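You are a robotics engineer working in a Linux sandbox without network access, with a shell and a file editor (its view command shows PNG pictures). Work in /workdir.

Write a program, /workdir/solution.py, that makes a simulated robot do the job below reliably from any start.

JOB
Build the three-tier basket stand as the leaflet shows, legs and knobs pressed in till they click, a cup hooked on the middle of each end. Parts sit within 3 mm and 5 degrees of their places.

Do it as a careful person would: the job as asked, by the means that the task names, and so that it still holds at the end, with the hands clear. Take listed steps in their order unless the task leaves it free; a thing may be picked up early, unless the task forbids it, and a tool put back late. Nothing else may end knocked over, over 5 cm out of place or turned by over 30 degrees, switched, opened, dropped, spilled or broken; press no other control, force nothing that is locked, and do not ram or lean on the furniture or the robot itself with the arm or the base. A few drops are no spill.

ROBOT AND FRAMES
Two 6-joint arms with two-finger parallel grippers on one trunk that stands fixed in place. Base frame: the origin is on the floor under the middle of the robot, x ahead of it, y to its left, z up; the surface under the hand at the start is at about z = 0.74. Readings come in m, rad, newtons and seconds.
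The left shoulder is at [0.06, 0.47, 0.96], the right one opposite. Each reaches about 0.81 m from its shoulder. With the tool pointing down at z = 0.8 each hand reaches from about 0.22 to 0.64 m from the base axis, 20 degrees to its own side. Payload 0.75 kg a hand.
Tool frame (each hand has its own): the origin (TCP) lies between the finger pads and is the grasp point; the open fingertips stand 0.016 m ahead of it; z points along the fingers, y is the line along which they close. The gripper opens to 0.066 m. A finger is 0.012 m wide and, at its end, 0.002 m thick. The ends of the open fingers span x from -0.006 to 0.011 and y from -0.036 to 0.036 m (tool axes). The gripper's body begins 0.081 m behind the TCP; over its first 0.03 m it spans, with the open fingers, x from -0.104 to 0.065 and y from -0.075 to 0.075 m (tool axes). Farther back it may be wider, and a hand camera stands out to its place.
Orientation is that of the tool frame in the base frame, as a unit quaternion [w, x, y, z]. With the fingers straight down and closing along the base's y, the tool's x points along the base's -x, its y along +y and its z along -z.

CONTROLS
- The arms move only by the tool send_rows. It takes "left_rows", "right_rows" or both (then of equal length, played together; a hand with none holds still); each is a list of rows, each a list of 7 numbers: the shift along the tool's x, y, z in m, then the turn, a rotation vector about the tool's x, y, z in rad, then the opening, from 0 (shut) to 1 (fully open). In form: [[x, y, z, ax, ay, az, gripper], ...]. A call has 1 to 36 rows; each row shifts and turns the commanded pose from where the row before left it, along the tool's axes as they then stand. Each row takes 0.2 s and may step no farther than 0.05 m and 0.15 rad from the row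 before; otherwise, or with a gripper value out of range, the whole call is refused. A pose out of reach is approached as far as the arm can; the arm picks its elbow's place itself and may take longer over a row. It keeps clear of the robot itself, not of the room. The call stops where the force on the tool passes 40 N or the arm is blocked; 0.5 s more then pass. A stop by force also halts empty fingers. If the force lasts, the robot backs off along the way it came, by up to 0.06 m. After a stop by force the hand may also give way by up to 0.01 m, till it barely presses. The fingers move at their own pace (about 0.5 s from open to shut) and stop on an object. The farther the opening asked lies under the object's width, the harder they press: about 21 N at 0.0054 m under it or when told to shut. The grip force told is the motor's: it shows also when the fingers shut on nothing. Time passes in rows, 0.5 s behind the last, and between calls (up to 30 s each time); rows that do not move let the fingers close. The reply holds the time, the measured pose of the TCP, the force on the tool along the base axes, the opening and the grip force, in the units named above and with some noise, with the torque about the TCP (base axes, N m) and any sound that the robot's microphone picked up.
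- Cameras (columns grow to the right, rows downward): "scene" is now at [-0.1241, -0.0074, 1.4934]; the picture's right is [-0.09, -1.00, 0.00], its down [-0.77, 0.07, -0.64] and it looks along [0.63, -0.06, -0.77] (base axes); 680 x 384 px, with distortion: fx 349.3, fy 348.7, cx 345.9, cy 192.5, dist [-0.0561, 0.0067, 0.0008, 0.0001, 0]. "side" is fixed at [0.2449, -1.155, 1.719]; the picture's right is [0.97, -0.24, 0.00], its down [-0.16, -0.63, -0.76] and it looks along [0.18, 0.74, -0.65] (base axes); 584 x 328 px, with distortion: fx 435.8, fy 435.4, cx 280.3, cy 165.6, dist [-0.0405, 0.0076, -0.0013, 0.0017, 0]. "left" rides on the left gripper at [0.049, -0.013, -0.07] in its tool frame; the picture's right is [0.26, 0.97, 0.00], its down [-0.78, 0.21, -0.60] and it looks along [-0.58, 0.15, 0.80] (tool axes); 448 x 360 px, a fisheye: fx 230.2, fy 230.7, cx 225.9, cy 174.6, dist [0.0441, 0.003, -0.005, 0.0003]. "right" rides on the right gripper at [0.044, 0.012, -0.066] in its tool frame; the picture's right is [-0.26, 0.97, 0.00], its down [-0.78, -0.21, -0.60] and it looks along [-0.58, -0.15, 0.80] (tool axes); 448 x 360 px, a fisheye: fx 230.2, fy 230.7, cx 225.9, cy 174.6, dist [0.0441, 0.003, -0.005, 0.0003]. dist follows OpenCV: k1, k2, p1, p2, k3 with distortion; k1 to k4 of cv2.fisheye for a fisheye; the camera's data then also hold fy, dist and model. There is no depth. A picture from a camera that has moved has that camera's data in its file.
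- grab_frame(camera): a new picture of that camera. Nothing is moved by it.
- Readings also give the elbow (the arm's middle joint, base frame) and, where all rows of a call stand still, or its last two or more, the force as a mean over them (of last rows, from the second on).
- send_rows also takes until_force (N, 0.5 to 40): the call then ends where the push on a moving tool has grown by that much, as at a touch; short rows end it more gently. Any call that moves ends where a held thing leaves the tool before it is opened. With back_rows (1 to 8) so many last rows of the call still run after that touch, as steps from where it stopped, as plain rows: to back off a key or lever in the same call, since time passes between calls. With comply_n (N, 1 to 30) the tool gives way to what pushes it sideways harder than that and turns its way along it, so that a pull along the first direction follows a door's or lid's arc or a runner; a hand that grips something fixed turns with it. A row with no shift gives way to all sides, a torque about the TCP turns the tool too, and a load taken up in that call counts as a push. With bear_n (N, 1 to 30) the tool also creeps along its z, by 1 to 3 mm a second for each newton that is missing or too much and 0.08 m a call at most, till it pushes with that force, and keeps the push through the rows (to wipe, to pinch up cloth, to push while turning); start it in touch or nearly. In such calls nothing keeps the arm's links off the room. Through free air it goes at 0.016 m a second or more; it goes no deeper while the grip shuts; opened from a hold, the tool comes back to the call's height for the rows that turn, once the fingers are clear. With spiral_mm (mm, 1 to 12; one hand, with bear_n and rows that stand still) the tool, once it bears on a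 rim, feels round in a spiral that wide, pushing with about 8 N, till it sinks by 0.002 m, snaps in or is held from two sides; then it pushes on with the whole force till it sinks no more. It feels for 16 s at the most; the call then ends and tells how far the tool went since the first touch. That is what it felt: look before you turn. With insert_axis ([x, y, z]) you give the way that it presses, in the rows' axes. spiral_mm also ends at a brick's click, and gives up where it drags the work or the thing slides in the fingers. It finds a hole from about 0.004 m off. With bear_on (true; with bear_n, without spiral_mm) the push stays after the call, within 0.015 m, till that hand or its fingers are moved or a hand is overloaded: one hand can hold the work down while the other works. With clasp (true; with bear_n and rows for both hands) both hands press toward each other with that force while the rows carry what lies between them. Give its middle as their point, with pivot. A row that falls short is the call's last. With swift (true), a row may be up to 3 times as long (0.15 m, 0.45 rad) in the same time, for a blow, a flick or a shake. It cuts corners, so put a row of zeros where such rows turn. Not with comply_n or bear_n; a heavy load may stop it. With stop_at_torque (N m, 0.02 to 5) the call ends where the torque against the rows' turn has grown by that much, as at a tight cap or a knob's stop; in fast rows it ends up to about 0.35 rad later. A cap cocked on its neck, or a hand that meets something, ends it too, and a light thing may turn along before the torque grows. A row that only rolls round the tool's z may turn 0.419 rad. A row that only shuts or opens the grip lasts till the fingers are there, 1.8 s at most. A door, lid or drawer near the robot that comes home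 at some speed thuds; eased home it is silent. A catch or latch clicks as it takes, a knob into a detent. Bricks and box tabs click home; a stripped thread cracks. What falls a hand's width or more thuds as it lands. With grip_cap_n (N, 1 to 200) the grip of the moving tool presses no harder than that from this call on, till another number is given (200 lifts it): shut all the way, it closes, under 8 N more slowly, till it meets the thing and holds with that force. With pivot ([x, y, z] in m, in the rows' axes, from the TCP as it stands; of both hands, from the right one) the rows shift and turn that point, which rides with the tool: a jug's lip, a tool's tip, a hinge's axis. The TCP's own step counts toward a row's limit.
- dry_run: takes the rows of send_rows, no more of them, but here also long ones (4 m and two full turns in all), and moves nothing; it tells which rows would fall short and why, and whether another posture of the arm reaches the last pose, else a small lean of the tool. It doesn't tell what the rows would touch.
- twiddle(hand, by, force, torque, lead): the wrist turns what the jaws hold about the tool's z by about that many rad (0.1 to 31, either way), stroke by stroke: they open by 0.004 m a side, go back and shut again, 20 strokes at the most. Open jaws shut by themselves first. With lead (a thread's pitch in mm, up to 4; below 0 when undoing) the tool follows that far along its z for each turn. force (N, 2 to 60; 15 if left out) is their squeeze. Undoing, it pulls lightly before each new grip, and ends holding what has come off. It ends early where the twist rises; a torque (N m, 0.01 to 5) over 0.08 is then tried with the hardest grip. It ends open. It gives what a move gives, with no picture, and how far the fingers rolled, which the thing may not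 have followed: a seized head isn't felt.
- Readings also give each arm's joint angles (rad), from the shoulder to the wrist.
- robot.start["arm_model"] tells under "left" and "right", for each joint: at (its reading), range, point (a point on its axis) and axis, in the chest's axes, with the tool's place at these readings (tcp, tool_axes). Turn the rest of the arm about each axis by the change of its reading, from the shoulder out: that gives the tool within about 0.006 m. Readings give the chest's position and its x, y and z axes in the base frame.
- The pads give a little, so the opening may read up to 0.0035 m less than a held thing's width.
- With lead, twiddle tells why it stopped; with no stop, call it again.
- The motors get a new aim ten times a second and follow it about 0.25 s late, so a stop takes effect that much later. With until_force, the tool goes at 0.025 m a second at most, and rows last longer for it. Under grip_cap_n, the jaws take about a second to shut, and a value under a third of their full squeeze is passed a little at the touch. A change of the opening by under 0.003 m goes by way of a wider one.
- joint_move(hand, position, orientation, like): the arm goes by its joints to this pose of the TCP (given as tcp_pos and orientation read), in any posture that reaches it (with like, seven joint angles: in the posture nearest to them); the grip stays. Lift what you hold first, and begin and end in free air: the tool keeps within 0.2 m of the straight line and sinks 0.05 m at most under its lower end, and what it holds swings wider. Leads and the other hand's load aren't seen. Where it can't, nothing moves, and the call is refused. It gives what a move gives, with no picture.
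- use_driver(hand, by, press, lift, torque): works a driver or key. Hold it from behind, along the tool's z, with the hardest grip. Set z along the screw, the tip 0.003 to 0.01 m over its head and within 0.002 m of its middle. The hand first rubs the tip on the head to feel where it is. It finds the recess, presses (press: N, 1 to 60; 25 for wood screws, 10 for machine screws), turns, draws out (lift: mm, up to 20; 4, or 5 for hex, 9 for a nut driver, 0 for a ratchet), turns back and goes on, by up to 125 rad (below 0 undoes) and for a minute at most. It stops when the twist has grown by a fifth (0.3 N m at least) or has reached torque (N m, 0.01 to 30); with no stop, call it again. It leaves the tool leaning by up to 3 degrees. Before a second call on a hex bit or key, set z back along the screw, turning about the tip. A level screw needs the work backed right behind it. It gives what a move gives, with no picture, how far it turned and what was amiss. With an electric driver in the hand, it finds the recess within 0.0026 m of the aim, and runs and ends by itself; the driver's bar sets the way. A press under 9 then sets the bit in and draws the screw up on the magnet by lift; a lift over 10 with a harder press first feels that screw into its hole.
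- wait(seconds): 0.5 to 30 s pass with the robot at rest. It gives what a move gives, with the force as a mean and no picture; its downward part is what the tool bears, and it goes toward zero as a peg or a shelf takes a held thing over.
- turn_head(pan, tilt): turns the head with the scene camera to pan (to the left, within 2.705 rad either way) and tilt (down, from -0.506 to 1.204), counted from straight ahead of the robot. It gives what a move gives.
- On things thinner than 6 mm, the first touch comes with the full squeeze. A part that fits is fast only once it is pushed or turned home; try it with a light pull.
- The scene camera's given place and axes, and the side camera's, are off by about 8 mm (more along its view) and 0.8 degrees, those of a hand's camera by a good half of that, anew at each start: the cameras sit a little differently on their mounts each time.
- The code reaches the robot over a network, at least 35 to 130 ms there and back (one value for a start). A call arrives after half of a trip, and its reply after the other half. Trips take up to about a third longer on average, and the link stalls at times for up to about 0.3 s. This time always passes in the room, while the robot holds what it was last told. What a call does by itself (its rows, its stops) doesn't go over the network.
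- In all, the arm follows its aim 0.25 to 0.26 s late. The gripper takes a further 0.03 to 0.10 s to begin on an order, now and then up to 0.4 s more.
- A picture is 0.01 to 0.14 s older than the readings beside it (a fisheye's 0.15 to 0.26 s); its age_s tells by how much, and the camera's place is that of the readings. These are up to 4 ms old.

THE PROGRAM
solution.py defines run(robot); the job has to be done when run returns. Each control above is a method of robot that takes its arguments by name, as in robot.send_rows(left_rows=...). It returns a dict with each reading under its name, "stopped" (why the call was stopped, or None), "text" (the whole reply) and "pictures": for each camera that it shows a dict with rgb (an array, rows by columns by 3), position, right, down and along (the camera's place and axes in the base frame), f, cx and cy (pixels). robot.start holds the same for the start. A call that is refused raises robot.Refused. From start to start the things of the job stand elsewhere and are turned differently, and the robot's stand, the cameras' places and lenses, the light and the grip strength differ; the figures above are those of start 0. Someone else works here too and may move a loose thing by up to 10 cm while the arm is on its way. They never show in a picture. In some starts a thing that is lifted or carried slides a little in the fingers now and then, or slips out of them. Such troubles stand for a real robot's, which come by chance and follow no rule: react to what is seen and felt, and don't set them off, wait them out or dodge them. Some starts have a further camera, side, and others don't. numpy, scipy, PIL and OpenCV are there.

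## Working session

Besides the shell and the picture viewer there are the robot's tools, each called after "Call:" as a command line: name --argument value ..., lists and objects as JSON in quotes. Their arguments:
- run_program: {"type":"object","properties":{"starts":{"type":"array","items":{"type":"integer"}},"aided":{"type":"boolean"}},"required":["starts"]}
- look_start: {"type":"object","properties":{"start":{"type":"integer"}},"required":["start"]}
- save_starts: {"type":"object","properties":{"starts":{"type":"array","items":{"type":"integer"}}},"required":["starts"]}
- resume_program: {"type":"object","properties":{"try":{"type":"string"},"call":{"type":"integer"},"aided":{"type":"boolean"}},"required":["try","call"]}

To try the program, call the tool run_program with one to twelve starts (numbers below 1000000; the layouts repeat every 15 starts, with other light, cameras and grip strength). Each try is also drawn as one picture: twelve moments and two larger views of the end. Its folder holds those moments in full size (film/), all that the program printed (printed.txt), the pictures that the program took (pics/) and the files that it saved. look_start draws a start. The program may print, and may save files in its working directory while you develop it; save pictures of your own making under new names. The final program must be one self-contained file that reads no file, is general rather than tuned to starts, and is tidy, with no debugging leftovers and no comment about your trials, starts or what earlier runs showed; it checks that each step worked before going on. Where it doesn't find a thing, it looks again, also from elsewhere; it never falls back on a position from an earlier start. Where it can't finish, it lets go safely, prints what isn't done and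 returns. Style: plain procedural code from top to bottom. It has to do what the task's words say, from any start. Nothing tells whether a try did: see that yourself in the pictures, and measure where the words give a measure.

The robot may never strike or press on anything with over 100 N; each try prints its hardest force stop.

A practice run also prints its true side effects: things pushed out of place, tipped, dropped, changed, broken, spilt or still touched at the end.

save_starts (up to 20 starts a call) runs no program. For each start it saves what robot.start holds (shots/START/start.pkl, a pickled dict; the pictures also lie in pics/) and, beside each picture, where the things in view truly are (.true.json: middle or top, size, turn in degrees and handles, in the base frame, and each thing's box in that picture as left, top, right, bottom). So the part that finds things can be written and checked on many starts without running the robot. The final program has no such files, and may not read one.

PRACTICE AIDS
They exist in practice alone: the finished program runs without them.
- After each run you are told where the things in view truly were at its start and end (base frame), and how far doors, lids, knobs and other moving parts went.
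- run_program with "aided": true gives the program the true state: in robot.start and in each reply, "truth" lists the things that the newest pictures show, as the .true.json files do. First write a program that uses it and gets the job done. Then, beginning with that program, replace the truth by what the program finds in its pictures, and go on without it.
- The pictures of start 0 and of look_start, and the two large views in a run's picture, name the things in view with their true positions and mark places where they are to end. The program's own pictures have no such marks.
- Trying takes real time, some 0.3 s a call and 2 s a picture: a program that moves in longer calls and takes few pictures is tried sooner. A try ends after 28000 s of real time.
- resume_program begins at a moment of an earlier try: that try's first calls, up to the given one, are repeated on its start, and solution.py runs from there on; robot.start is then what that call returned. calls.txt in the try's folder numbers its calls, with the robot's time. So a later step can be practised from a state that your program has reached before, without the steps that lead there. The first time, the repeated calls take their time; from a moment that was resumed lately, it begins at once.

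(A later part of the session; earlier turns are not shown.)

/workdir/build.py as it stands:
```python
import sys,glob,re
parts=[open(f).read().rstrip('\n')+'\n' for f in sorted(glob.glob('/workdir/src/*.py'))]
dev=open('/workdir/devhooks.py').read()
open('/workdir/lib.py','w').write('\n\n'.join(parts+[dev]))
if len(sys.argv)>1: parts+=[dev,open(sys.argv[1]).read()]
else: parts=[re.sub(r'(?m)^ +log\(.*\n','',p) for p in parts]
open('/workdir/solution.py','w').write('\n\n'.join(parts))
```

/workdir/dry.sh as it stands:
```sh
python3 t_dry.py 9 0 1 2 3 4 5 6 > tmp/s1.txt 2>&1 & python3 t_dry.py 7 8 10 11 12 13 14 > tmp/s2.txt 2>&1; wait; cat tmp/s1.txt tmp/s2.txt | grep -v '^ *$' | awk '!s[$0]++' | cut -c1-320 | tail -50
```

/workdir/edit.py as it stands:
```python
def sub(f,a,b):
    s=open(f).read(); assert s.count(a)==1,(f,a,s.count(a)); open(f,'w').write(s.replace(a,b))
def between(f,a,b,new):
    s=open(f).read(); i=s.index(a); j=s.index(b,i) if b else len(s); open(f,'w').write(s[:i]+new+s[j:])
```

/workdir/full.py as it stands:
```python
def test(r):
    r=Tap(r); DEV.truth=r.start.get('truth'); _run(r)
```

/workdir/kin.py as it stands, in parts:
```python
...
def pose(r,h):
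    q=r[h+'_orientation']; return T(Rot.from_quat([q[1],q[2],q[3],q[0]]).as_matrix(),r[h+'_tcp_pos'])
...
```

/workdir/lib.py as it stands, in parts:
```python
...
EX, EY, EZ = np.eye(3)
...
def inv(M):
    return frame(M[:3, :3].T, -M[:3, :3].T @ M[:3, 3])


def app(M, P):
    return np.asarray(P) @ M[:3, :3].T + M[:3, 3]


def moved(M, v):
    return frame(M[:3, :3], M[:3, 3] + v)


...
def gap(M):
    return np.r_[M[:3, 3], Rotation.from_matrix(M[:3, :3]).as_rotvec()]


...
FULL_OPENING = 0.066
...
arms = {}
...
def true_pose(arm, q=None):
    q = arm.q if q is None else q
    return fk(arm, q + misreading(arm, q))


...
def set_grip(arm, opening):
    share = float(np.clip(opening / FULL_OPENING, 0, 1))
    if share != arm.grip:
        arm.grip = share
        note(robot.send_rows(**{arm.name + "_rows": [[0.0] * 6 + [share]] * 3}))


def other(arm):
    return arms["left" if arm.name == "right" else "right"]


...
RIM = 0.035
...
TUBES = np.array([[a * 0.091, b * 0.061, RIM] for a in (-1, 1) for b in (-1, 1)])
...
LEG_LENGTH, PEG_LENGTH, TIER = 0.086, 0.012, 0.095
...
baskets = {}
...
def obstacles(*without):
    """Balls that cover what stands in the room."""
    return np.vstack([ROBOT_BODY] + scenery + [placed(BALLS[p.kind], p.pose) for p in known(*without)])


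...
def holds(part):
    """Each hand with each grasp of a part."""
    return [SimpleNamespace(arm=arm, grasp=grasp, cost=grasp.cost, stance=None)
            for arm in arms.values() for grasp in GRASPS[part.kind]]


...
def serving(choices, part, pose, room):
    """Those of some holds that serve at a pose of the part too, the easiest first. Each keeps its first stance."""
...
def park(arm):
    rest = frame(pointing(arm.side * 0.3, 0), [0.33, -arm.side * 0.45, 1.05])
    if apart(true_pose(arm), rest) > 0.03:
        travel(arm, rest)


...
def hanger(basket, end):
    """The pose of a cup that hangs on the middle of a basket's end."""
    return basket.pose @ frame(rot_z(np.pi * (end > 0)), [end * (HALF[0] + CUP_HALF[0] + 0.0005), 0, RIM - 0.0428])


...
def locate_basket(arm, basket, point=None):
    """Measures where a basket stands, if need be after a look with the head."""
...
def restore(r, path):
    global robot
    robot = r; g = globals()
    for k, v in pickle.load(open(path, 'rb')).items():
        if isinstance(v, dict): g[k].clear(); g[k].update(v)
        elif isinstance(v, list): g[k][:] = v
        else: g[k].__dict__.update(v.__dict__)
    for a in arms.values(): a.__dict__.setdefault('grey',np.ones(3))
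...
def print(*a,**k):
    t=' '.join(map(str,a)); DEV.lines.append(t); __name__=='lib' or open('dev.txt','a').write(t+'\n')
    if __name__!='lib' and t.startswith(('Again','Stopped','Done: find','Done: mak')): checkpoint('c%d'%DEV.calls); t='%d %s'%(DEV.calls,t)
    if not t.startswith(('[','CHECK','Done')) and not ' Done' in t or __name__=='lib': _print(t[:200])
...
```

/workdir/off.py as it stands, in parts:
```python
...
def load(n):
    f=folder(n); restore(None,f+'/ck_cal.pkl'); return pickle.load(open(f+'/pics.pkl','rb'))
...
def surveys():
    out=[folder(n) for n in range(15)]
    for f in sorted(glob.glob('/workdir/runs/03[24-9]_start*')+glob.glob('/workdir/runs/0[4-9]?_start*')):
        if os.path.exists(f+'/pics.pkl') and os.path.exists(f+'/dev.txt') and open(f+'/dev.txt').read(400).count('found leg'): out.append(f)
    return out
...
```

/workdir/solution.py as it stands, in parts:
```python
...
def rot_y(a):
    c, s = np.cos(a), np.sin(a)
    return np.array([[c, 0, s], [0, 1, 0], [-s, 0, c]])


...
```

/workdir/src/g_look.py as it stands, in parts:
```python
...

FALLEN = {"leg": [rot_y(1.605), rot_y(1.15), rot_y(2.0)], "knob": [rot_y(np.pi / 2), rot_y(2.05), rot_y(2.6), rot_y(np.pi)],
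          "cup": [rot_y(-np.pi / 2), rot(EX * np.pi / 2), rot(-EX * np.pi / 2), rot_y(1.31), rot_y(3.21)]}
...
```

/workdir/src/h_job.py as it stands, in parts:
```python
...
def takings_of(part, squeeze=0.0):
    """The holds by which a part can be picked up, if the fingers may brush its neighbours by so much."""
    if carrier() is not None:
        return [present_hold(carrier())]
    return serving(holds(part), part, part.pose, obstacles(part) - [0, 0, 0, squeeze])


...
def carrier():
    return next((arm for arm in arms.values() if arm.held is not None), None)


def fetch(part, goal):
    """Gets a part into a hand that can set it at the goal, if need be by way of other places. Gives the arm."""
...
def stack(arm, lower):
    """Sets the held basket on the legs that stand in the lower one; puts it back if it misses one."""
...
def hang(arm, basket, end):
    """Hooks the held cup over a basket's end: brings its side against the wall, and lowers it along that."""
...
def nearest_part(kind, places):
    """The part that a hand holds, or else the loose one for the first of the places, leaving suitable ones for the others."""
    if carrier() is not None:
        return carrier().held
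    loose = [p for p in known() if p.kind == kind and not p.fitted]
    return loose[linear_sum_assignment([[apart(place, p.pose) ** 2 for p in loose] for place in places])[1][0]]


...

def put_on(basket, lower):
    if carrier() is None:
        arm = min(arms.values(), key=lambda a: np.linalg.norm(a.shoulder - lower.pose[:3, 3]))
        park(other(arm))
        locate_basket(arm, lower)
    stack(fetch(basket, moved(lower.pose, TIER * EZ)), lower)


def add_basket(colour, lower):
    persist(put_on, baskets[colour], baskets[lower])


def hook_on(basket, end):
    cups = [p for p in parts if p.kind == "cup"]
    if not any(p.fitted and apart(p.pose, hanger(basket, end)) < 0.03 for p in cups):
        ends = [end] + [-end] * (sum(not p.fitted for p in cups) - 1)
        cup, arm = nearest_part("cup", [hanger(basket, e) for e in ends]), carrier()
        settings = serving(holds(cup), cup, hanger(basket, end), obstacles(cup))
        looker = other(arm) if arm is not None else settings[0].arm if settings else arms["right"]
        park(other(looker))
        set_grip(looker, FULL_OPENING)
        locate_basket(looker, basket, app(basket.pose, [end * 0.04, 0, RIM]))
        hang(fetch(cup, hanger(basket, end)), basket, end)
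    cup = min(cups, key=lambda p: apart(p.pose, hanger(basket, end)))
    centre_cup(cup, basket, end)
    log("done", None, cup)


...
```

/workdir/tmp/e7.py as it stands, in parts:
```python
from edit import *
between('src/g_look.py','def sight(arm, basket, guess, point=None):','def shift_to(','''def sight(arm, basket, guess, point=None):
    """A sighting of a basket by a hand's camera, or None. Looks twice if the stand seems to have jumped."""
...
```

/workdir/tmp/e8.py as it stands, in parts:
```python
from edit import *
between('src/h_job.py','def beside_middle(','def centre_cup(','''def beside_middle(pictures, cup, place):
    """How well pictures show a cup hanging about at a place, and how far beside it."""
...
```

View /workdir/runs/055_start96/film.png

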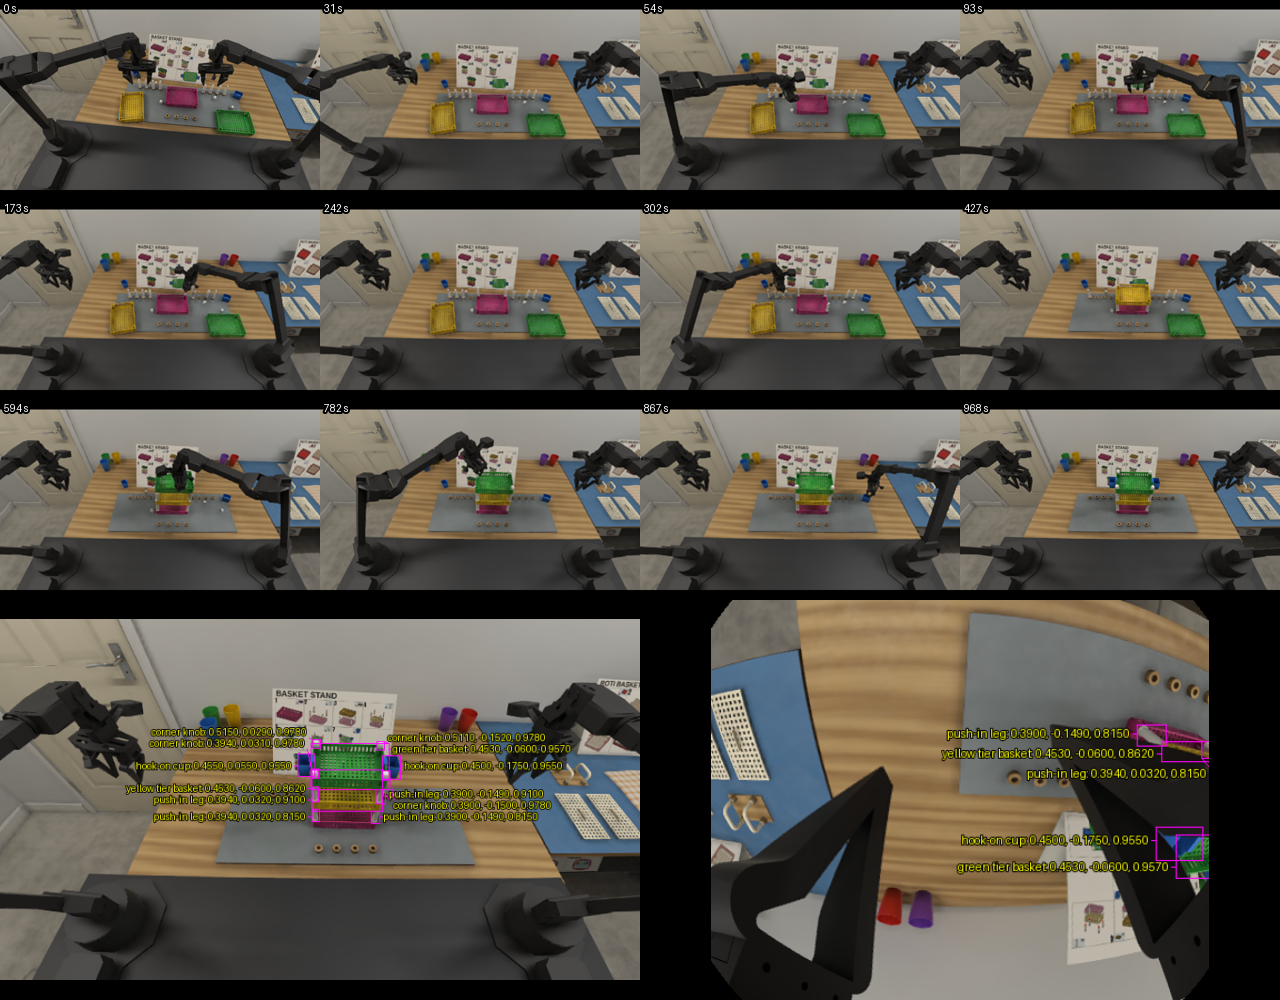

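```bash
cd /workdir; sed -n 1,294p src/b_arm.py
```

```text
# ---------------------------------------------------------------- arms

UPPER_ARM, ELBOW_BEND, FOREARM, HAND = np.hypot(0.3, 0.06), np.arctan2(0.06, 0.3), 0.3, 0.2
LOWEST = np.array([-1.9, -1.3, 0.47, -2.0, 0.22, -2.85])
HIGHEST = np.array([1.9, 1.17, 2.9, 2.0, 2.1, 2.85])
STIFFNESS = np.array([86.0, 265.0, 240.0, 21.0, 78.0, 21.0])
FULL_OPENING = 0.066

robot = None
arms = {}
heard = set()


def chain(arm, q):
    """The tool's frame, and a point on each joint's axis and the axes, at joint angles q."""
    s = arm.side
    waist = rot_z(s * q[0])
    elbow = arm.shoulder + waist @ rot_y(q[1] + ELBOW_BEND)[:, 2] * UPPER_ARM
    fore = waist @ rot_y(q[1] + q[2])
    wrist = elbow + fore[:, 2] * FOREARM
    rolled = fore @ rot_z(s * q[3])
    R = rolled @ rot_y(q[4]) @ rot_z(s * q[5])
    return (frame(R, wrist + R[:, 2] * HAND),
            np.array([arm.shoulder, arm.shoulder, elbow, wrist, wrist, wrist]),
            np.array([s * EZ, waist[:, 1], waist[:, 1], s * fore[:, 2], rolled[:, 1], s * R[:, 2]]))


def fk(arm, q):
    return chain(arm, q)[0]


def ik(arm, M):
    d = M[:3, 3] - M[:3, 2] * HAND - arm.shoulder
    span = min(np.linalg.norm(d), UPPER_ARM + FOREARM - 1e-5)
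    azimuth, slope = heading(d), np.arctan2(np.hypot(d[0], d[1]), d[2])
    a = np.arccos((UPPER_ARM ** 2 + span ** 2 - FOREARM ** 2) / (2 * UPPER_ARM * span))
    b = np.arccos((FOREARM ** 2 + span ** 2 - UPPER_ARM ** 2) / (2 * FOREARM * span))
    W = (rot_z(azimuth) @ rot_y(slope + b)).T @ M[:3, :3]
    roll, pitch = heading(W[:, 2]), lean(W)
    spin = heading(((rot_z(roll) @ rot_y(pitch)).T @ W)[:, 0])
    s = arm.side
    return np.array([s * azimuth, slope - a - ELBOW_BEND, a + b + ELBOW_BEND, s * roll, pitch, s * spin])


def jacobian(arm, q):
    M, points, axes = chain(arm, q)
    return np.vstack([np.cross(axes, M[:3, 3] - points).T, axes.T])


def weight(arm, q):
    """The torque of the arm's own weight on each joint, in N m."""
    M, points, axes = chain(arm, q)
    places = [(1.8, points[2], 2), (1.0, points[3], 3), (0.8, points[3] + 0.1 * M[:3, 2], 6)]
    return sum(9.8 * mass * (np.arange(6) < joints) * (axes[:, 1] * (p - points)[:, 0] - axes[:, 0] * (p - points)[:, 1])
               for mass, p, joints in places)


def misreading(arm, q):
    """By how much the true joint angles exceed the read ones."""
    return arm.offset + arm.flex * weight(arm, q)


def true_pose(arm, q=None):
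    q = arm.q if q is None else q
    return fk(arm, q + misreading(arm, q))


def readings(arm, M):
    """The joint readings at which the tool truly has the pose M."""
    q = ik(arm, M)
    return q - misreading(arm, q - arm.offset)


def reachable(arm, M):
    q = ik(arm, M)
    return np.all((q > LOWEST) & (q < HIGHEST))


def read_pose(reply, hand):
    w, x, y, z = reply[hand + "_orientation"]
    return frame(Rotation.from_quat([x, y, z, w]).as_matrix(), reply[hand + "_tcp_pos"])


def listen(reply):
    """Notes whether the last thing heard of a catch was that it snapped in or popped out."""
    for sound in str(reply.get("heard")).split(","):
        if "snap" in sound:
            heard.add("snap")
        elif "pop" in sound:
            heard.discard("snap")
    return reply


def note(reply):
    """Takes over the readings of a reply."""
    for arm in arms.values():
        arm.q = ik(arm, read_pose(reply, arm.name))
        arm.force = np.array(reply[arm.name + "_force"])
        arm.opening = reply[arm.name + "_opening"]
    return listen(reply)


def play(arm, q):
    """The middle and the half width of the band within which a joint rests off its command."""
    load = weight(arm, q)
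    return (arm.droop - load * [0, 0.00178, 0.0016, 0.009, 0.013, 0],
            arm.drag + [0.004, 0.0035, 0.003, 0.0015, 0.001, 0.003] + np.abs(load) * [0, 0.00075, 0.0005, 0, 0, 0])


def command_for(arm, q, step):
    """The command under which each joint, moving the way of the step, is at q in spite of its friction."""
    sag, band = play(arm, q)
    return q + sag + band * np.clip(step / 0.0015, -1, 1)


def learn_play(arm, step):
    """Corrects the joints' bands by where a step through free air has ended."""
    sag, band = play(arm, arm.q)
    off, moving = arm.command - arm.q - sag, np.abs(step) > 0.002
    error = off - np.where(moving, band * np.sign(step), np.clip(off, -band, band))
    arm.droop = arm.droop + 0.5 * error
    if np.abs(step).max() < 0.06:
        arm.drag = np.clip(arm.drag + 0.1 * moving * np.sign(step) * error, -0.001, 0.005)


def reset_command(arm):
    """Gives the arm a known command, about where it stands."""
    arm.command = arm.q + play(arm, arm.q)[0]
    M = fk(arm, arm.command)
    x, y, z, w = Rotation.from_matrix(M[:3, :3]).as_quat()
    try:
        note(robot.joint_move(hand=arm.name, position=M[:3, 3].tolist(), orientation=[w, x, y, z],
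                              like=np.insert(arm.command, 2, 0).tolist()))
    except robot.Refused:
        arm.command = arm.q


def rows_through(arm, commands, speed):
    """Rows that lead through joint commands, easing in and out; speed in m a second."""
    points = np.array([arm.command] + list(commands))
    fine = np.vstack([np.linspace(a, b, 12, endpoint=False) for a, b in zip(points, points[1:])] + [points[-1:]])
    poses = [fk(arm, q) for q in fine]
    steps = np.array([gap(inv(a) @ b) for a, b in zip(poses, poses[1:])])
    length = np.r_[0, np.cumsum(np.maximum.reduce([np.linalg.norm(steps[:, :3], axis=1), np.full(len(steps), 1e-7),
                                                   np.linalg.norm(steps[:, 3:], axis=1) / 3,
                                                   np.abs(np.diff(fine, axis=0)).max(axis=1) / 4]))]
    count = int(np.ceil(length[-1] / (0.2 * speed)))
    pace = np.r_[0.3, 0.7, np.ones(count - 1), 0.6, 0.25] if count > 2 else np.ones(count)
    at = np.r_[0, np.cumsum(pace)] / pace.sum() * length[-1]
    rows, M = [], poses[0]
    for q in np.array([np.interp(at[1:], length, column) for column in fine.T]).T:
        row = gap(inv(M) @ fk(arm, q)).round(4)
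        rows.append(row.tolist() + [arm.grip])
        M = M @ shift(row)
    return rows


def send(arm, commands, speed=0.2):
    """Leads the command through the joint angles."""
    rows = rows_through(arm, commands, speed) + [[0.0] * 6 + [arm.grip]]
    for first in range(0, len(rows), 36):
        try:
            stopped = note(robot.send_rows(**{arm.name + "_rows": rows[first:first + 36]}))["stopped"]
        except robot.Refused as reason:
            stopped = reason
        if stopped:
            reset_command(arm)
            raise Setback("the %s arm was stopped: %s" % (arm.name, stopped))
    arm.command = np.array(commands[-1])
    if apart(fk(arm, arm.q), fk(arm, arm.command)) > 0.06 or np.abs(arm.q - arm.command).max() > 0.3:
        reset_command(arm)
        raise Setback("the %s arm has strayed from its way" % arm.name)


def follow(arm, path, speed=0.2, free=True):
    """Moves along joint angles, taking up each joint's play wherever it turns back."""
    path = [arm.q] + list(path)
    send(arm, [command_for(arm, q, b - a) for a, b in zip(path, path[1:]) for q in (a, b)], speed)
    log("move", arm, path, speed, free)
    if free:
        learn_play(arm, arm.q - path[-2])


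def straight_way(arm, goal):
    """Joint angles along the straight way of the tool to a true pose."""
    start = true_pose(arm)
    x = gap(inv(start) @ goal)
    count = 1 + int(np.linalg.norm(x[:3]) / 0.025 + np.linalg.norm(x[3:]) / 0.2)
    return [readings(arm, start @ shift(x * k / count)) for k in range(1, count + 1)]


def slide(arm, goal, speed=0.05, free=True):
    follow(arm, straight_way(arm, goal), speed, free)


def line_up(arm, goal, back, point, within=0.001):
    """Comes to a true pose in ever shorter steps from behind, till a point of the tool is on its line."""
    for distance in (0.005, 0.0015, 0.0003, -0.0007, -0.0015):
        slide(arm, moved(goal, distance * back))
        off = np.linalg.norm(np.cross(app(true_pose(arm), point) - app(goal, point), back))
        log("lineup", arm, app(true_pose(arm), point) - app(goal, point) - distance * back)
        if distance < 0.002 and off < within:
            break


def trim(arm, goal, along):
    """Takes out the tool's error along one direction."""
    for _ in range(3):
        off = (goal - true_pose(arm))[:3, 3] @ along
        log("lineup", arm, -off * along)
        if abs(off) < 0.0006:
            break
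        slide(arm, moved(true_pose(arm), off * along), free=False)


def advance(arm, goal, step=0.0045, lag=0.0045):
    """Feels its way straight to a true pose. False if something holds the hand back."""
    start = true_pose(arm)
    x, way = gap(inv(start) @ goal), unit((goal - start)[:3, 3])
    count = 1 + int(np.linalg.norm(x[:3]) / step)
    for k in range(1, count + 1):
        M, before = start @ shift(x * k / count), arm.q
        slide(arm, M, 0.04, free=False)
        behind = (M - true_pose(arm))[:3, 3] @ way
        log("advance", arm, (true_pose(arm) - M)[:3, 3])
        if behind > lag:
            return False
        if behind < lag / 2:
            learn_play(arm, arm.q - before)
    return True


def pushing(arm, q, step, force):
    """The command under which the tool, coming to q by the step, pushes with a force."""
    return command_for(arm, q, step) + force @ jacobian(arm, q)[:3] / STIFFNESS


def press(arm, q, force):
    """Bears straight down with so many newtons on what the hand touches at the joint angles q."""
    sinking = np.linalg.lstsq(jacobian(arm, q), [0, 0, -0.002, 0, 0, 0], rcond=None)[0]
    send(arm, [pushing(arm, q, sinking, -force * EZ)], 0.03)


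def stir(arm, M, radius, force):
    """Circles round a true pose while bearing down, so that a peg on a rim finds its hole."""
    inward = unit((arm.shoulder - M[:3, 3]) * [1, 1, 0])
    steps = [radius * rot_z(k * np.pi / 3) @ inward for k in range(7)] + [np.zeros(3)]
    path = [arm.q] + [readings(arm, moved(M, step)) for step in steps]
    send(arm, [pushing(arm, b, b - a, 200 * step - force * EZ) for a, b, step in zip(path, path[1:], steps)], 0.03)
    log("stir", arm, (true_pose(arm) - M)[:3, 3])


def sink(arm, goal, force):
    """Lowers the hand to a true pose, circling with a light force where it sticks. False if it stays stuck."""
    for radius in (0.002, 0.003, 0.004):
        if advance(arm, goal, 0.0032, 0.0035) or "snap" in heard:
            return True
        stir(arm, moved(goal, (true_pose(arm) - goal)[2, 3] * EZ), radius, force)
    return advance(arm, goal, 0.0032, 0.0035) or "snap" in heard


def relax(arm):
    send(arm, [arm.q + play(arm, arm.q)[0]], 0.04)


def set_grip(arm, opening):
    share = float(np.clip(opening / FULL_OPENING, 0, 1))
    if share != arm.grip:
        arm.grip = share
        note(robot.send_rows(**{arm.name + "_rows": [[0.0] * 6 + [share]] * 3}))


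def other(arm):
    return arms["left" if arm.name == "right" else "right"]


def camera_frame(picture):
    u, _, vt = np.linalg.svd(np.array([picture["right"], picture["down"], picture["along"]], float).T)
    return frame(u @ vt, picture["position"])


def begin(the_robot):
    global robot
    robot = the_robot
    start = robot.start
    for name, side in (("left", -1), ("right", 1)):
        mount = inv(read_pose(start, name)) @ camera_frame(start["pictures"][name])
        arms[name] = SimpleNamespace(
            name=name, side=side, grip=1.0, held=None, offset=np.zeros(6), flex=np.zeros(6), droop=np.zeros(6),
            drag=np.zeros(6), shoulder=np.add(start["arm_model"][name]["point"][1], start["chest position"]),
            stated_mount=mount, mount=mount, lens=start["pictures"][name], grey=np.ones(3))
    note(start)
    for arm in arms.values():
        reset_command(arm)
```

```bash
cd /workdir; cat > t8.py <<'E'
from off import *
import re
rows=[]
for f in sorted(glob.glob('runs/05[35]_start*')):
    t=open(f+'/dev.txt').read(); restore(None,f+'/ck_leg4.pkl'); p=baskets['pink'].pose[:3,3]
    near=min(arms.values(),key=lambda a:np.linalg.norm(a.shoulder-p)).name
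    for c in('yellow','green'):
        seg=t[t.index('plan %s'%c):t.index('done %s'%c)]
        arm=re.findall(r'plan \w+ basket at \[.*\] (\w+)',seg)[-1]; 
        tilt=re.findall(r'plan \w+ basket at .*tilt (\S+)',seg)
        last=re.findall(r'held (\[.*?\])',seg)[-1]
        first=seg[:seg.index('highest')]
        rows.append((arm==near,f[-2:],c,arm,tilt[-1:] ,first.count('stir'),seg.count('missed'),last))
for r in sorted(rows): print(*r)
E
python3 t8.py
```

```text
False 75 yellow left ['0.6'] 1 0 [-1.7  2.5  0.2 -2.3  2.  -5.6]
False 78 yellow left ['0.4'] 1 0 [-3.2 -1.2 -0.7  0.7  3.3 -1.8]
False 80 yellow left ['0.2'] 0 0 [-3.1  0.1 -0.7 -1.9  0.3  4.1]
False 81 yellow left ['0.4'] 3 0 [ 0.4 -0.  -0.6  4.7 -2.2  8.5]
False 82 yellow left ['0.4'] 0 0 [-1.5 -0.5  0.1  2.7 -0.3 -1.8]
False 84 yellow NONE [] 0 0 [ 1.1 -0.4 -0.  -1.9 -1.  -0.7]
False 85 yellow left ['0.6'] 3 1 [-2.6  0.9 -0.3  2.  -1.1  9. ]
False 88 yellow left ['0.4'] 1 0 [-0.8 -2.2 -0.5  0.9  1.5  1.2]
False 89 yellow left ['0.6'] 0 0 [0.2 0.4 0.1 0.  2.1 0.7]
False 90 yellow left ['0.6'] 3 1 [ 0.6  1.6  0.1 -1.9  2.  -1.5]
False 93 yellow left ['0.4'] 0 0 [ 0.2 -0.4 -0.1  0.1 -3.1  2.4]
False 95 yellow left ['0.2'] 0 0 [-0.3  0.4 -0.2 -4.5  1.1 -4.1]
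False 96 yellow left ['0.4'] 0 0 [-0.5 -0.2 -0.5 -1.8 -3.7 -0.5]
False 97 yellow left ['0.4'] 0 0 [-1.1  1.  -1.6  1.7  0.4 -2.9]
True 75 green right ['0.0'] 1 0 [-0.7  0.   0.9 -2.5  2.3 -3. ]
True 76 green right ['0.0'] 3 3 [-0.4 -0.4  1.3 -3.5 -0.2 -0.6]
True 76 yellow right ['0.4'] 1 0 [ 0.5 -0.4 -0.4 -1.6  5.   0.7]
True 77 green right ['0.0'] 0 0 [-0.6 -0.1  1.4 -5.3  4.1  2.3]
True 77 yellow right ['0.4'] 1 0 [-1.5  0.4 -0.2  1.1  1.2 -5.2]
True 78 green right ['0.2'] 0 0 [ 0.5 -1.3  0.8  0.5 -2.2  6.1]
True 79 green right ['0.0'] 0 0 [-0.1 -0.1  0.7  1.2  2.7 -1.1]
True 79 yellow right ['0.4'] 1 0 [-0.7 -0.  -0.   2.  -0.1 -3.9]
True 80 green right ['0.4'] 0 0 [-0.8  0.5  0.6  0.4 -0.5  0.2]
True 81 green right ['0.0'] 1 0 [-1.1  1.6  0.9  2.5  1.6  5.6]
True 82 green right ['0.4'] 1 0 [ 0.4 -1.4  1.4 -2.5  1.6 -2.2]
True 83 green right ['0.0'] 0 0 [-0.3 -1.9  1.2  2.1 -2.8  5.2]
True 83 yellow right ['0.4'] 0 0 [ 2.7 -0.8 -0.7 -5.8  6.9 -3.2]
True 84 green right ['0.0'] 0 0 [-0.   0.6  1.3 -2.8  2.9 -0.9]
True 85 green right ['0.0'] 0 0 [ 0.1 -0.7  0.6 -3.   0.1  1.1]
True 86 green right ['0.2'] 0 0 [ 0.4 -1.5  0.5 -0.4 -3.7  7.4]
True 86 yellow right ['0.4'] 0 0 [ 0.6 -0.8 -0.3  5.  -4.9  0.3]
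True 87 green right ['0.0'] 0 0 [-0.4 -0.   0.7 -3.5  4.1  1. ]
True 87 yellow right ['0.4'] 1 0 [ 0.6  1.8 -0.2  3.1  0.8 -1. ]
True 88 green right ['0.2'] 0 0 [-0.1 -0.3  0.5  1.2 -0.2  0.5]
True 89 green right ['0.2'] 0 0 [ 0.2  0.1  0.5 -3.6  1.1  3.4]
True 90 green right ['0.0'] 0 0 [-0.  -0.3  1.1 -1.7  1.6  8. ]
True 91 green right ['0.0'] 0 0 [ 0.7 -0.9  0.9 -1.3  0.7  0.2]
True 91 yellow right ['0.4'] 0 0 [ 1.3 -0.6 -0.5  2.7 -2.1  1.6]
True 92 green right ['0.0'] 0 0 [-0.3 -0.1  0.3  2.7 -3.9 -2.8]
True 92 yellow right ['0.4'] 1 0 [-0.2 -1.4 -0.6 -1.6 -0.6 -1.8]
True 93 green right ['0.2'] 0 0 [-0.5 -0.4  1.  -1.2 -2.2 -3.1]
True 94 green right ['0.0'] 0 0 [ 0.7 -0.6  0.6  0.1  2.   3.3]
True 94 yellow right ['0.4'] 1 0 [-0.  -1.7 -0.7  4.8 -2.1  0.3]
True 95 green right ['0.4'] 1 0 [-2.3 -0.9  0.8  2.1  1.  -3.9]
True 96 green right ['0.0'] 0 0 [ 0.2  0.   1.5  1.2  1.  -1.1]
True 97 green right ['0.4'] 1 0 [ -0.5  -1.1   0.5   0.2   3.4 -11.4]
True 98 green right ['0.0'] 0 0 [-0.1 -1.2  0.4  2.9  0.5  7.6]
True 98 yellow right ['0.4'] 1 0 [ 0.3  1.7 -0.5 -5.2  5.6 -9.1]
```

```bash
cd /workdir; cat > t8.py <<'E'
from off import *
import re
for f in sorted(glob.glob('runs/05[35]_start*')):
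    t=open(f+'/dev.txt').read(); moves={m['call']:m for m in pickle.load(open(f+'/moves.pkl','rb'))}
    restore(None,f+'/ck_basket2.pkl')
    seg=t[t.index('plan yellow'):t.index('done yellow')]; seg=seg[:seg.index('highest')]
    c=int(re.findall(r'\[(\d+)\] lineup',seg)[-1]); s=''
    for k in (c,c+1,c+2):
        if k not in moves: continue
        m=moves[k]; a=arms[m['hand']]
        A=true_pose(a,m['q'])@a.in_hand; B=true_pose(a,m['path'][-1])@a.in_hand
        s+=' | yaw %5.1f max %4.1f mid %4.1f'%(gap(inv(B)@A)[5]*1000,np.linalg.norm((app(A,TUBES*[1,1,0])-app(B,TUBES*[1,1,0]))[:,:2],axis=1).max()*1000,np.linalg.norm((A-B)[:2,3])*1000)
    print(f[-2:],a.name[0],seg.count('stir'),s)
E
python3 t8.py
```

```text
75 l 1  | yaw  -6.5 max  1.6 mid  1.0 | yaw  -1.7 max  1.2 mid  1.1 | yaw   4.2 max  2.9 mid  2.4
76 r 1  | yaw   0.6 max  0.6 mid  0.6 | yaw  -6.0 max  2.4 mid  1.7 | yaw  -2.2 max  0.7 mid  0.4
77 r 1  | yaw  -0.9 max  0.6 mid  0.5 | yaw   3.3 max  0.7 mid  0.4 | yaw   2.0 max  1.0 mid  0.8
78 l 1  | yaw   2.7 max  1.2 mid  0.9 | yaw   4.3 max  2.0 mid  1.5 | yaw   5.1 max  2.1 mid  1.5
79 r 1  | yaw   2.5 max  1.0 mid  0.7 | yaw  -2.8 max  1.0 mid  0.7 | yaw  -1.2 max  1.0 mid  0.8
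80 l 0  | yaw  -0.6 max  0.8 mid  0.8 | yaw   2.1 max  1.4 mid  1.1 | yaw   1.8 max  1.2 mid  1.0
81 l 3  | yaw  -2.6 max  0.7 mid  0.4 | yaw   0.8 max  2.0 mid  2.0 | yaw  -0.9 max  2.2 mid  2.1
82 l 0  | yaw   0.6 max  0.5 mid  0.4 | yaw   2.9 max  0.9 mid  0.6 | yaw  -5.3 max  1.7 mid  1.3
83 r 0  | yaw  -2.5 max  1.2 mid  0.9 | yaw   1.5 max  1.5 mid  1.4 | yaw  -3.4 max  1.2 mid  0.9
84 r 0  | yaw   3.3 max  0.6 mid  0.3 | yaw   0.1 max  1.2 mid  1.2 | yaw  -1.5 max  1.0 mid  0.8
85 l 3  | yaw  -0.3 max  0.6 mid  0.6 | yaw  -1.6 max  1.2 mid  1.1 | yaw   0.1 max  0.3 mid  0.3
86 r 0  | yaw   2.5 max  0.8 mid  0.6 | yaw  -3.8 max  1.5 mid  1.1 | yaw  -3.0 max  0.7 mid  0.4
87 r 1  | yaw  -1.2 max  0.9 mid  0.8 | yaw   1.6 max  0.4 mid  0.3 | yaw   0.4 max  0.8 mid  0.8
88 l 1  | yaw   0.4 max  0.6 mid  0.5 | yaw   0.0 max  0.3 mid  0.3 | yaw  -3.0 max  0.7 mid  0.4
89 l 0  | yaw  -1.8 max  0.7 mid  0.5 | yaw  -5.8 max  2.7 mid  2.1 | yaw   6.1 max  2.7 mid  2.0
90 l 3  | yaw  -2.5 max  0.6 mid  0.4 | yaw  -0.7 max  0.9 mid  0.8 | yaw  -1.7 max  1.2 mid  1.1
91 r 0  | yaw   4.2 max  1.3 mid  0.9 | yaw   3.2 max  1.2 mid  0.9 | yaw   6.1 max  2.0 mid  1.3
92 r 1  | yaw  -1.1 max  1.1 mid  0.9 | yaw   1.4 max  0.5 mid  0.4 | yaw   0.1 max  0.3 mid  0.3
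93 l 0  | yaw   2.6 max  0.8 mid  0.6 | yaw   0.2 max  0.8 mid  0.7 | yaw  -2.6 max  1.4 mid  1.1
94 r 1  | yaw   1.9 max  1.1 mid  0.9 | yaw  -3.4 max  1.5 mid  1.2 | yaw  -2.9 max  1.6 mid  1.3
95 l 0  | yaw   1.5 max  1.7 mid  1.6 | yaw   3.1 max  1.3 mid  0.9 | yaw   3.7 max  1.0 mid  0.7
96 l 0  | yaw  -2.1 max  0.9 mid  0.8 | yaw   2.3 max  1.0 mid  0.9 | yaw   2.0 max  0.7 mid  0.6
97 l 0  | yaw   0.7 max  1.0 mid  0.9 | yaw   0.7 max  0.9 mid  0.8 | yaw   0.8 max  1.0 mid  0.9
98 r 1  | yaw  -0.2 max  0.5 mid  0.5 | yaw   1.8 max  1.1 mid  0.9 | yaw  -0.7 max  0.9 mid  0.9
```

```bash
cd /workdir; cat > tmp/e1.py <<'E'
from edit import *
h='src/h_job.py'
between(h,'def put_on','def add_basket','''def measure_for(part, place, basket, point=None):
    """Measures a basket with the hand that is to bring a part to a place on it, so that this arm's errors cancel."""
    room = obstacles(part)
    choices = serving(takings_of(part), part, place, room) or serving(holds(part), part, place, room)
    arm = other(carrier()) if carrier() is not None else choices[0].arm if choices else arms["right"]
    park(other(arm))
    set_grip(arm, FULL_OPENING)
    locate_basket(arm, basket, point)


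def put_on(basket, lower):
    if carrier() is None:
        measure_for(basket, moved(lower.pose, TIER * EZ), lower)
    stack(fetch(basket, moved(lower.pose, TIER * EZ)), lower)


''')
between(h,'        cup, arm = nearest_part("cup"','        hang(fetch(cup','''        cup = nearest_part("cup", [hanger(basket, e) for e in ends])
        measure_for(cup, hanger(basket, end), basket, app(basket.pose, [end * 0.04, 0, RIM]))
''')
E
PYTHONPATH=. python3 tmp/e1.py; python3 build.py full.py; time bash dry.sh | cut -c1-250
```

```text
9 32s l:R0.6/0.2 l:R1.7/0.8 l:R0.3/0.4 l:L3.2/0.9 b:- >L0.4[31  0 88] l:R0.3/0.4 l:- >L2.3[41 -8 75] l:R0.6/0.7 l:R0.2/0.4 l:L0.8/0.7 b:R0.3/0.0 k:R2.1/0.8 k:R1.5/0.8 k:R0.7/0.4 k:R1.7/0.8 c:R1.6/0.7 c:R1.2/0.6
0 33s >R1.2[35  8 75] l:R0.5/0.2 l:R1.5/0.7 l:R0.3/0.3 l:L1.2/0.4 b:L2.1/0.6 l:L0.8/0.7 l:R0.2/0.5 l:L0.1/0.5 l:R0.2/0.4 b:R0.3/0.0 k:L1.3/0.8 k:R1.4/0.8 k:R0.5/0.4 k:R0.6/0.4 c:- >L0.7[54 34 74] c:L1.1/0.8 c:R0.6/0.0
1 31s l:R0.4/0.4 l:R1.5/0.8 l:R0.5/0.2 l:L1.3/0.3 b:R1.0/0.4 l:L0.9/0.7 l:R0.2/0.5 l:L0.1/0.5 l:R0.2/0.4 b:R0.4/0.0 k:L1.9/0.8 k:R1.8/0.6 k:R1.3/0.4 k:R2.0/0.5 c:- >L0.7[54 34 74] c:L1.1/0.8 c:R0.6/0.0
2 28s l:R0.5/0.2 l:R1.7/0.8 l:R0.3/0.3 l:L1.6/0.4 b:R0.6/0.4 l:R0.2/0.5 l:L0.9/0.8 l:R0.2/0.4 l:L0.1/0.5 b:R0.3/0.0 k:L1.4/0.9 k:R1.7/0.8 k:R1.3/0.8 k:R1.0/0.0 c:L1.8/0.8 c:R1.5/0.4
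3 35s >R1.8[ 35 -19  75] l:R0.4/0.5 l:L1.6/0.7 l:R0.5/0.2 l:L0.7/0.3 b:L0.9/0.4 l:L0.5/0.6 l:R0.3/0.4 l:L0.2/0.5 l:R0.2/0.4 b:R0.3/0.2 k:L1.4/0.7 k:R0.8/0.4 k:L1.2/0.4 k:R0.5/0.4 c:- >L0.8[56 39 74] c:L0.9/0.4 c:R0.8/0.2
4 32s l:R0.4/0.3 l:R0.3/0.5 l:R0.5/0.2 l:L1.2/0.4 b:R0.5/0.4 l:L1.1/0.8 l:R0.3/0.5 l:L0.2/0.5 l:R0.3/0.3 b:R0.2/0.0 k:L1.3/0.8 k:R0.5/0.2 k:R0.6/0.2 k:R1.4/0.7 c:- >L0.4[52 29 74] c:L1.1/0.8 c:R0.6/0.0
5 30s l:R0.8/0.3 l:L0.8/0.5 l:R0.3/0.4 l:L0.5/0.2 b:L0.7/0.0 l:L0.2/0.5 l:R0.2/0.5 l:L0.2/0.4 l:R0.2/0.4 b:R0.6/0.4 k:L1.2/0.8 k:R1.2/0.8 k:L0.7/0.4 k:R0.7/0.4 c:- >L0.9[56 43 74] c:L0.5/0.4 c:R0.9/0.4
6 29s l:R0.4/0.4 l:L1.0/0.3 l:R0.4/0.2 l:L0.5/0.2 b:L0.6/0.4 l:L0.3/0.5 l:R0.3/0.5 l:L0.2/0.4 l:R0.3/0.4 b:R0.4/0.0 k:R0.6/0.3 k:L0.8/0.5 k:R0.6/0.0 k:L1.6/0.9 c:R0.6/0.0 c:L0.7/0.4
7 28s l:R0.6/0.5 l:L0.9/0.5 l:R0.5/0.2 l:L0.5/0.2 b:L0.5/0.4 l:R0.2/0.5 l:L0.5/0.5 l:R0.2/0.4 l:L0.2/0.4 b:R0.6/0.4 k:L1.6/0.8 k:R2.6/0.7 k:L0.7/0.4 k:R0.6/0.4 c:L0.8/0.4 c:R0.7/0.2
8 29s l:R0.4/0.3 l:R0.3/0.5 l:R0.5/0.2 l:L1.4/0.4 b:R1.0/0.4 l:L1.2/0.8 l:R0.3/0.5 l:L0.2/0.5 l:R0.3/0.3 b:R0.2/0.0 k:L1.5/0.8 k:R2.0/0.7 k:R1.6/0.8 k:R0.7/0.1 c:L1.2/0.8 c:R0.5/0.0
10 33s l:R0.4/0.4 l:R1.7/0.8 l:R0.5/0.2 l:L1.4/0.3 b:L1.3/0.6 l:L1.1/0.7 l:R0.3/0.5 l:L0.1/0.5 l:R0.2/0.4 b:R0.3/0.0 k:L1.3/0.8 k:R1.2/0.8 k:R0.6/0.5 k:R0.9/0.1 c:- >L0.2[46 21 75] c:L1.1/0.8 c:- >R1.1[ 50 -42  75] c:R0.5/0.2
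11 29s l:R0.5/0.2 l:R1.5/0.8 l:R0.3/0.3 l:L1.4/0.3 b:R0.9/0.4 l:R0.2/0.5 l:L1.3/0.8 l:R0.2/0.4 l:L0.2/0.5 b:R0.3/0.2 k:L1.3/0.8 k:R0.5/0.3 k:R0.7/0.4 k:R0.6/0.3 c:L1.9/0.7 c:R0.7/0.0
12 29s l:R0.4/0.4 l:R1.5/0.8 l:R0.5/0.2 l:L1.2/0.3 b:R0.9/0.4 l:L0.9/0.7 l:R0.3/0.5 l:L0.1/0.5 l:R0.2/0.4 b:R0.3/0.0 k:R2.7/0.9 k:R1.3/0.8 k:R1.3/0.8 k:R1.2/0.6 c:L1.1/0.8 c:R0.9/0.2
13 30s l:R0.4/0.4 l:L0.8/0.3 l:R0.4/0.2 l:L0.5/0.2 b:L0.6/0.4 l:L0.5/0.4 l:R0.3/0.5 l:L0.2/0.4 l:R0.3/0.4 b:R0.3/0.2 k:L1.3/0.8 k:R0.9/0.3 k:R0.7/0.4 k:R0.8/0.2 c:L1.5/0.6 c:R1.6/0.2
14 33s >R0.8[ 56 -55  74] l:R0.4/0.4 l:R1.5/0.8 l:R0.5/0.2 l:L1.3/0.4 b:L1.2/0.6 l:L0.9/0.7 l:R0.3/0.5 l:L0.1/0.5 l:R0.2/0.4 b:R0.3/0.0 k:L1.3/0.8 k:R0.6/0.3 k:R0.6/0.4 k:R0.7/0.0 c:L1.9/0.7 c:R0.6/0.4
real	4m10.465s
user	7m34.518s
sys	0m0.169s
```

```bash
cd /workdir; cat drop.py
```

```text
class Dropper(Tap):
    def __init__(s,r,rate): Tap.__init__(s,r); s.rng=np.random.default_rng(int(abs(r.start['left_tcp_pos'][0])*1e4)); s.plan={}; s.rate=rate
    def send_rows(s,**k):
        (key,rows),=k.items(); arm=arms[key[:-5]]; f=Tap.__getattr__(s,'send_rows')
        if arm.held is not None and rows[0][6]==0 and any(rows[0][:6]) and 'snap' not in heard and other(arm).held is None:
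            n=s.plan.setdefault(id(arm.held),int(s.rng.integers(2,40)) if s.rng.random()<s.rate[arm.held.kind] else 10**6)
            s.plan[id(arm.held)]=n-len(rows)
            if n<len(rows):
                s.plan[id(arm.held)]=10**6; wide=min(1,(arm.opening+.014)/.066)
                r=f(**{key:rows[:n]+[[0]*6+[wide]]*3+[[0]*6+[0]]*3}); note(r)
                print('DROP',arm.held.name,'at',mm(middle(arm.held.kind,true_pose(arm)@arm.in_hand)).round(),'call',DEV.calls,'opening %.1f'%(1000*arm.opening))
                return dict(r,stopped='test drop')
        return f(**k)
def test(r):
    r=Dropper(r,dict(leg=.25,knob=.25,cup=.5,basket=.25)); DEV.truth=r.start.get('truth'); _run(r)
```

```bash
cd /workdir; cat > tmp/e1.py <<'E'
from edit import *
sub('src/g_look.py','"knob": [rot_y(np.pi / 2), rot_y(2.05), rot_y(2.6), rot_y(np.pi)],','"knob": [rot_y(t) for t in (np.pi / 2, 1.0, 2.05, 2.6, np.pi)],')
sub('drop.py','dict(leg=.25,knob=.25,cup=.5,basket=.25)','dict(leg=.15,knob=.3,cup=.6,basket=.25)')
E
PYTHONPATH=. python3 tmp/e1.py; python3 build.py drop.py; mkdir -p old/v056; cp -r src solution.py old/v056/
```

```text
(no output)
```

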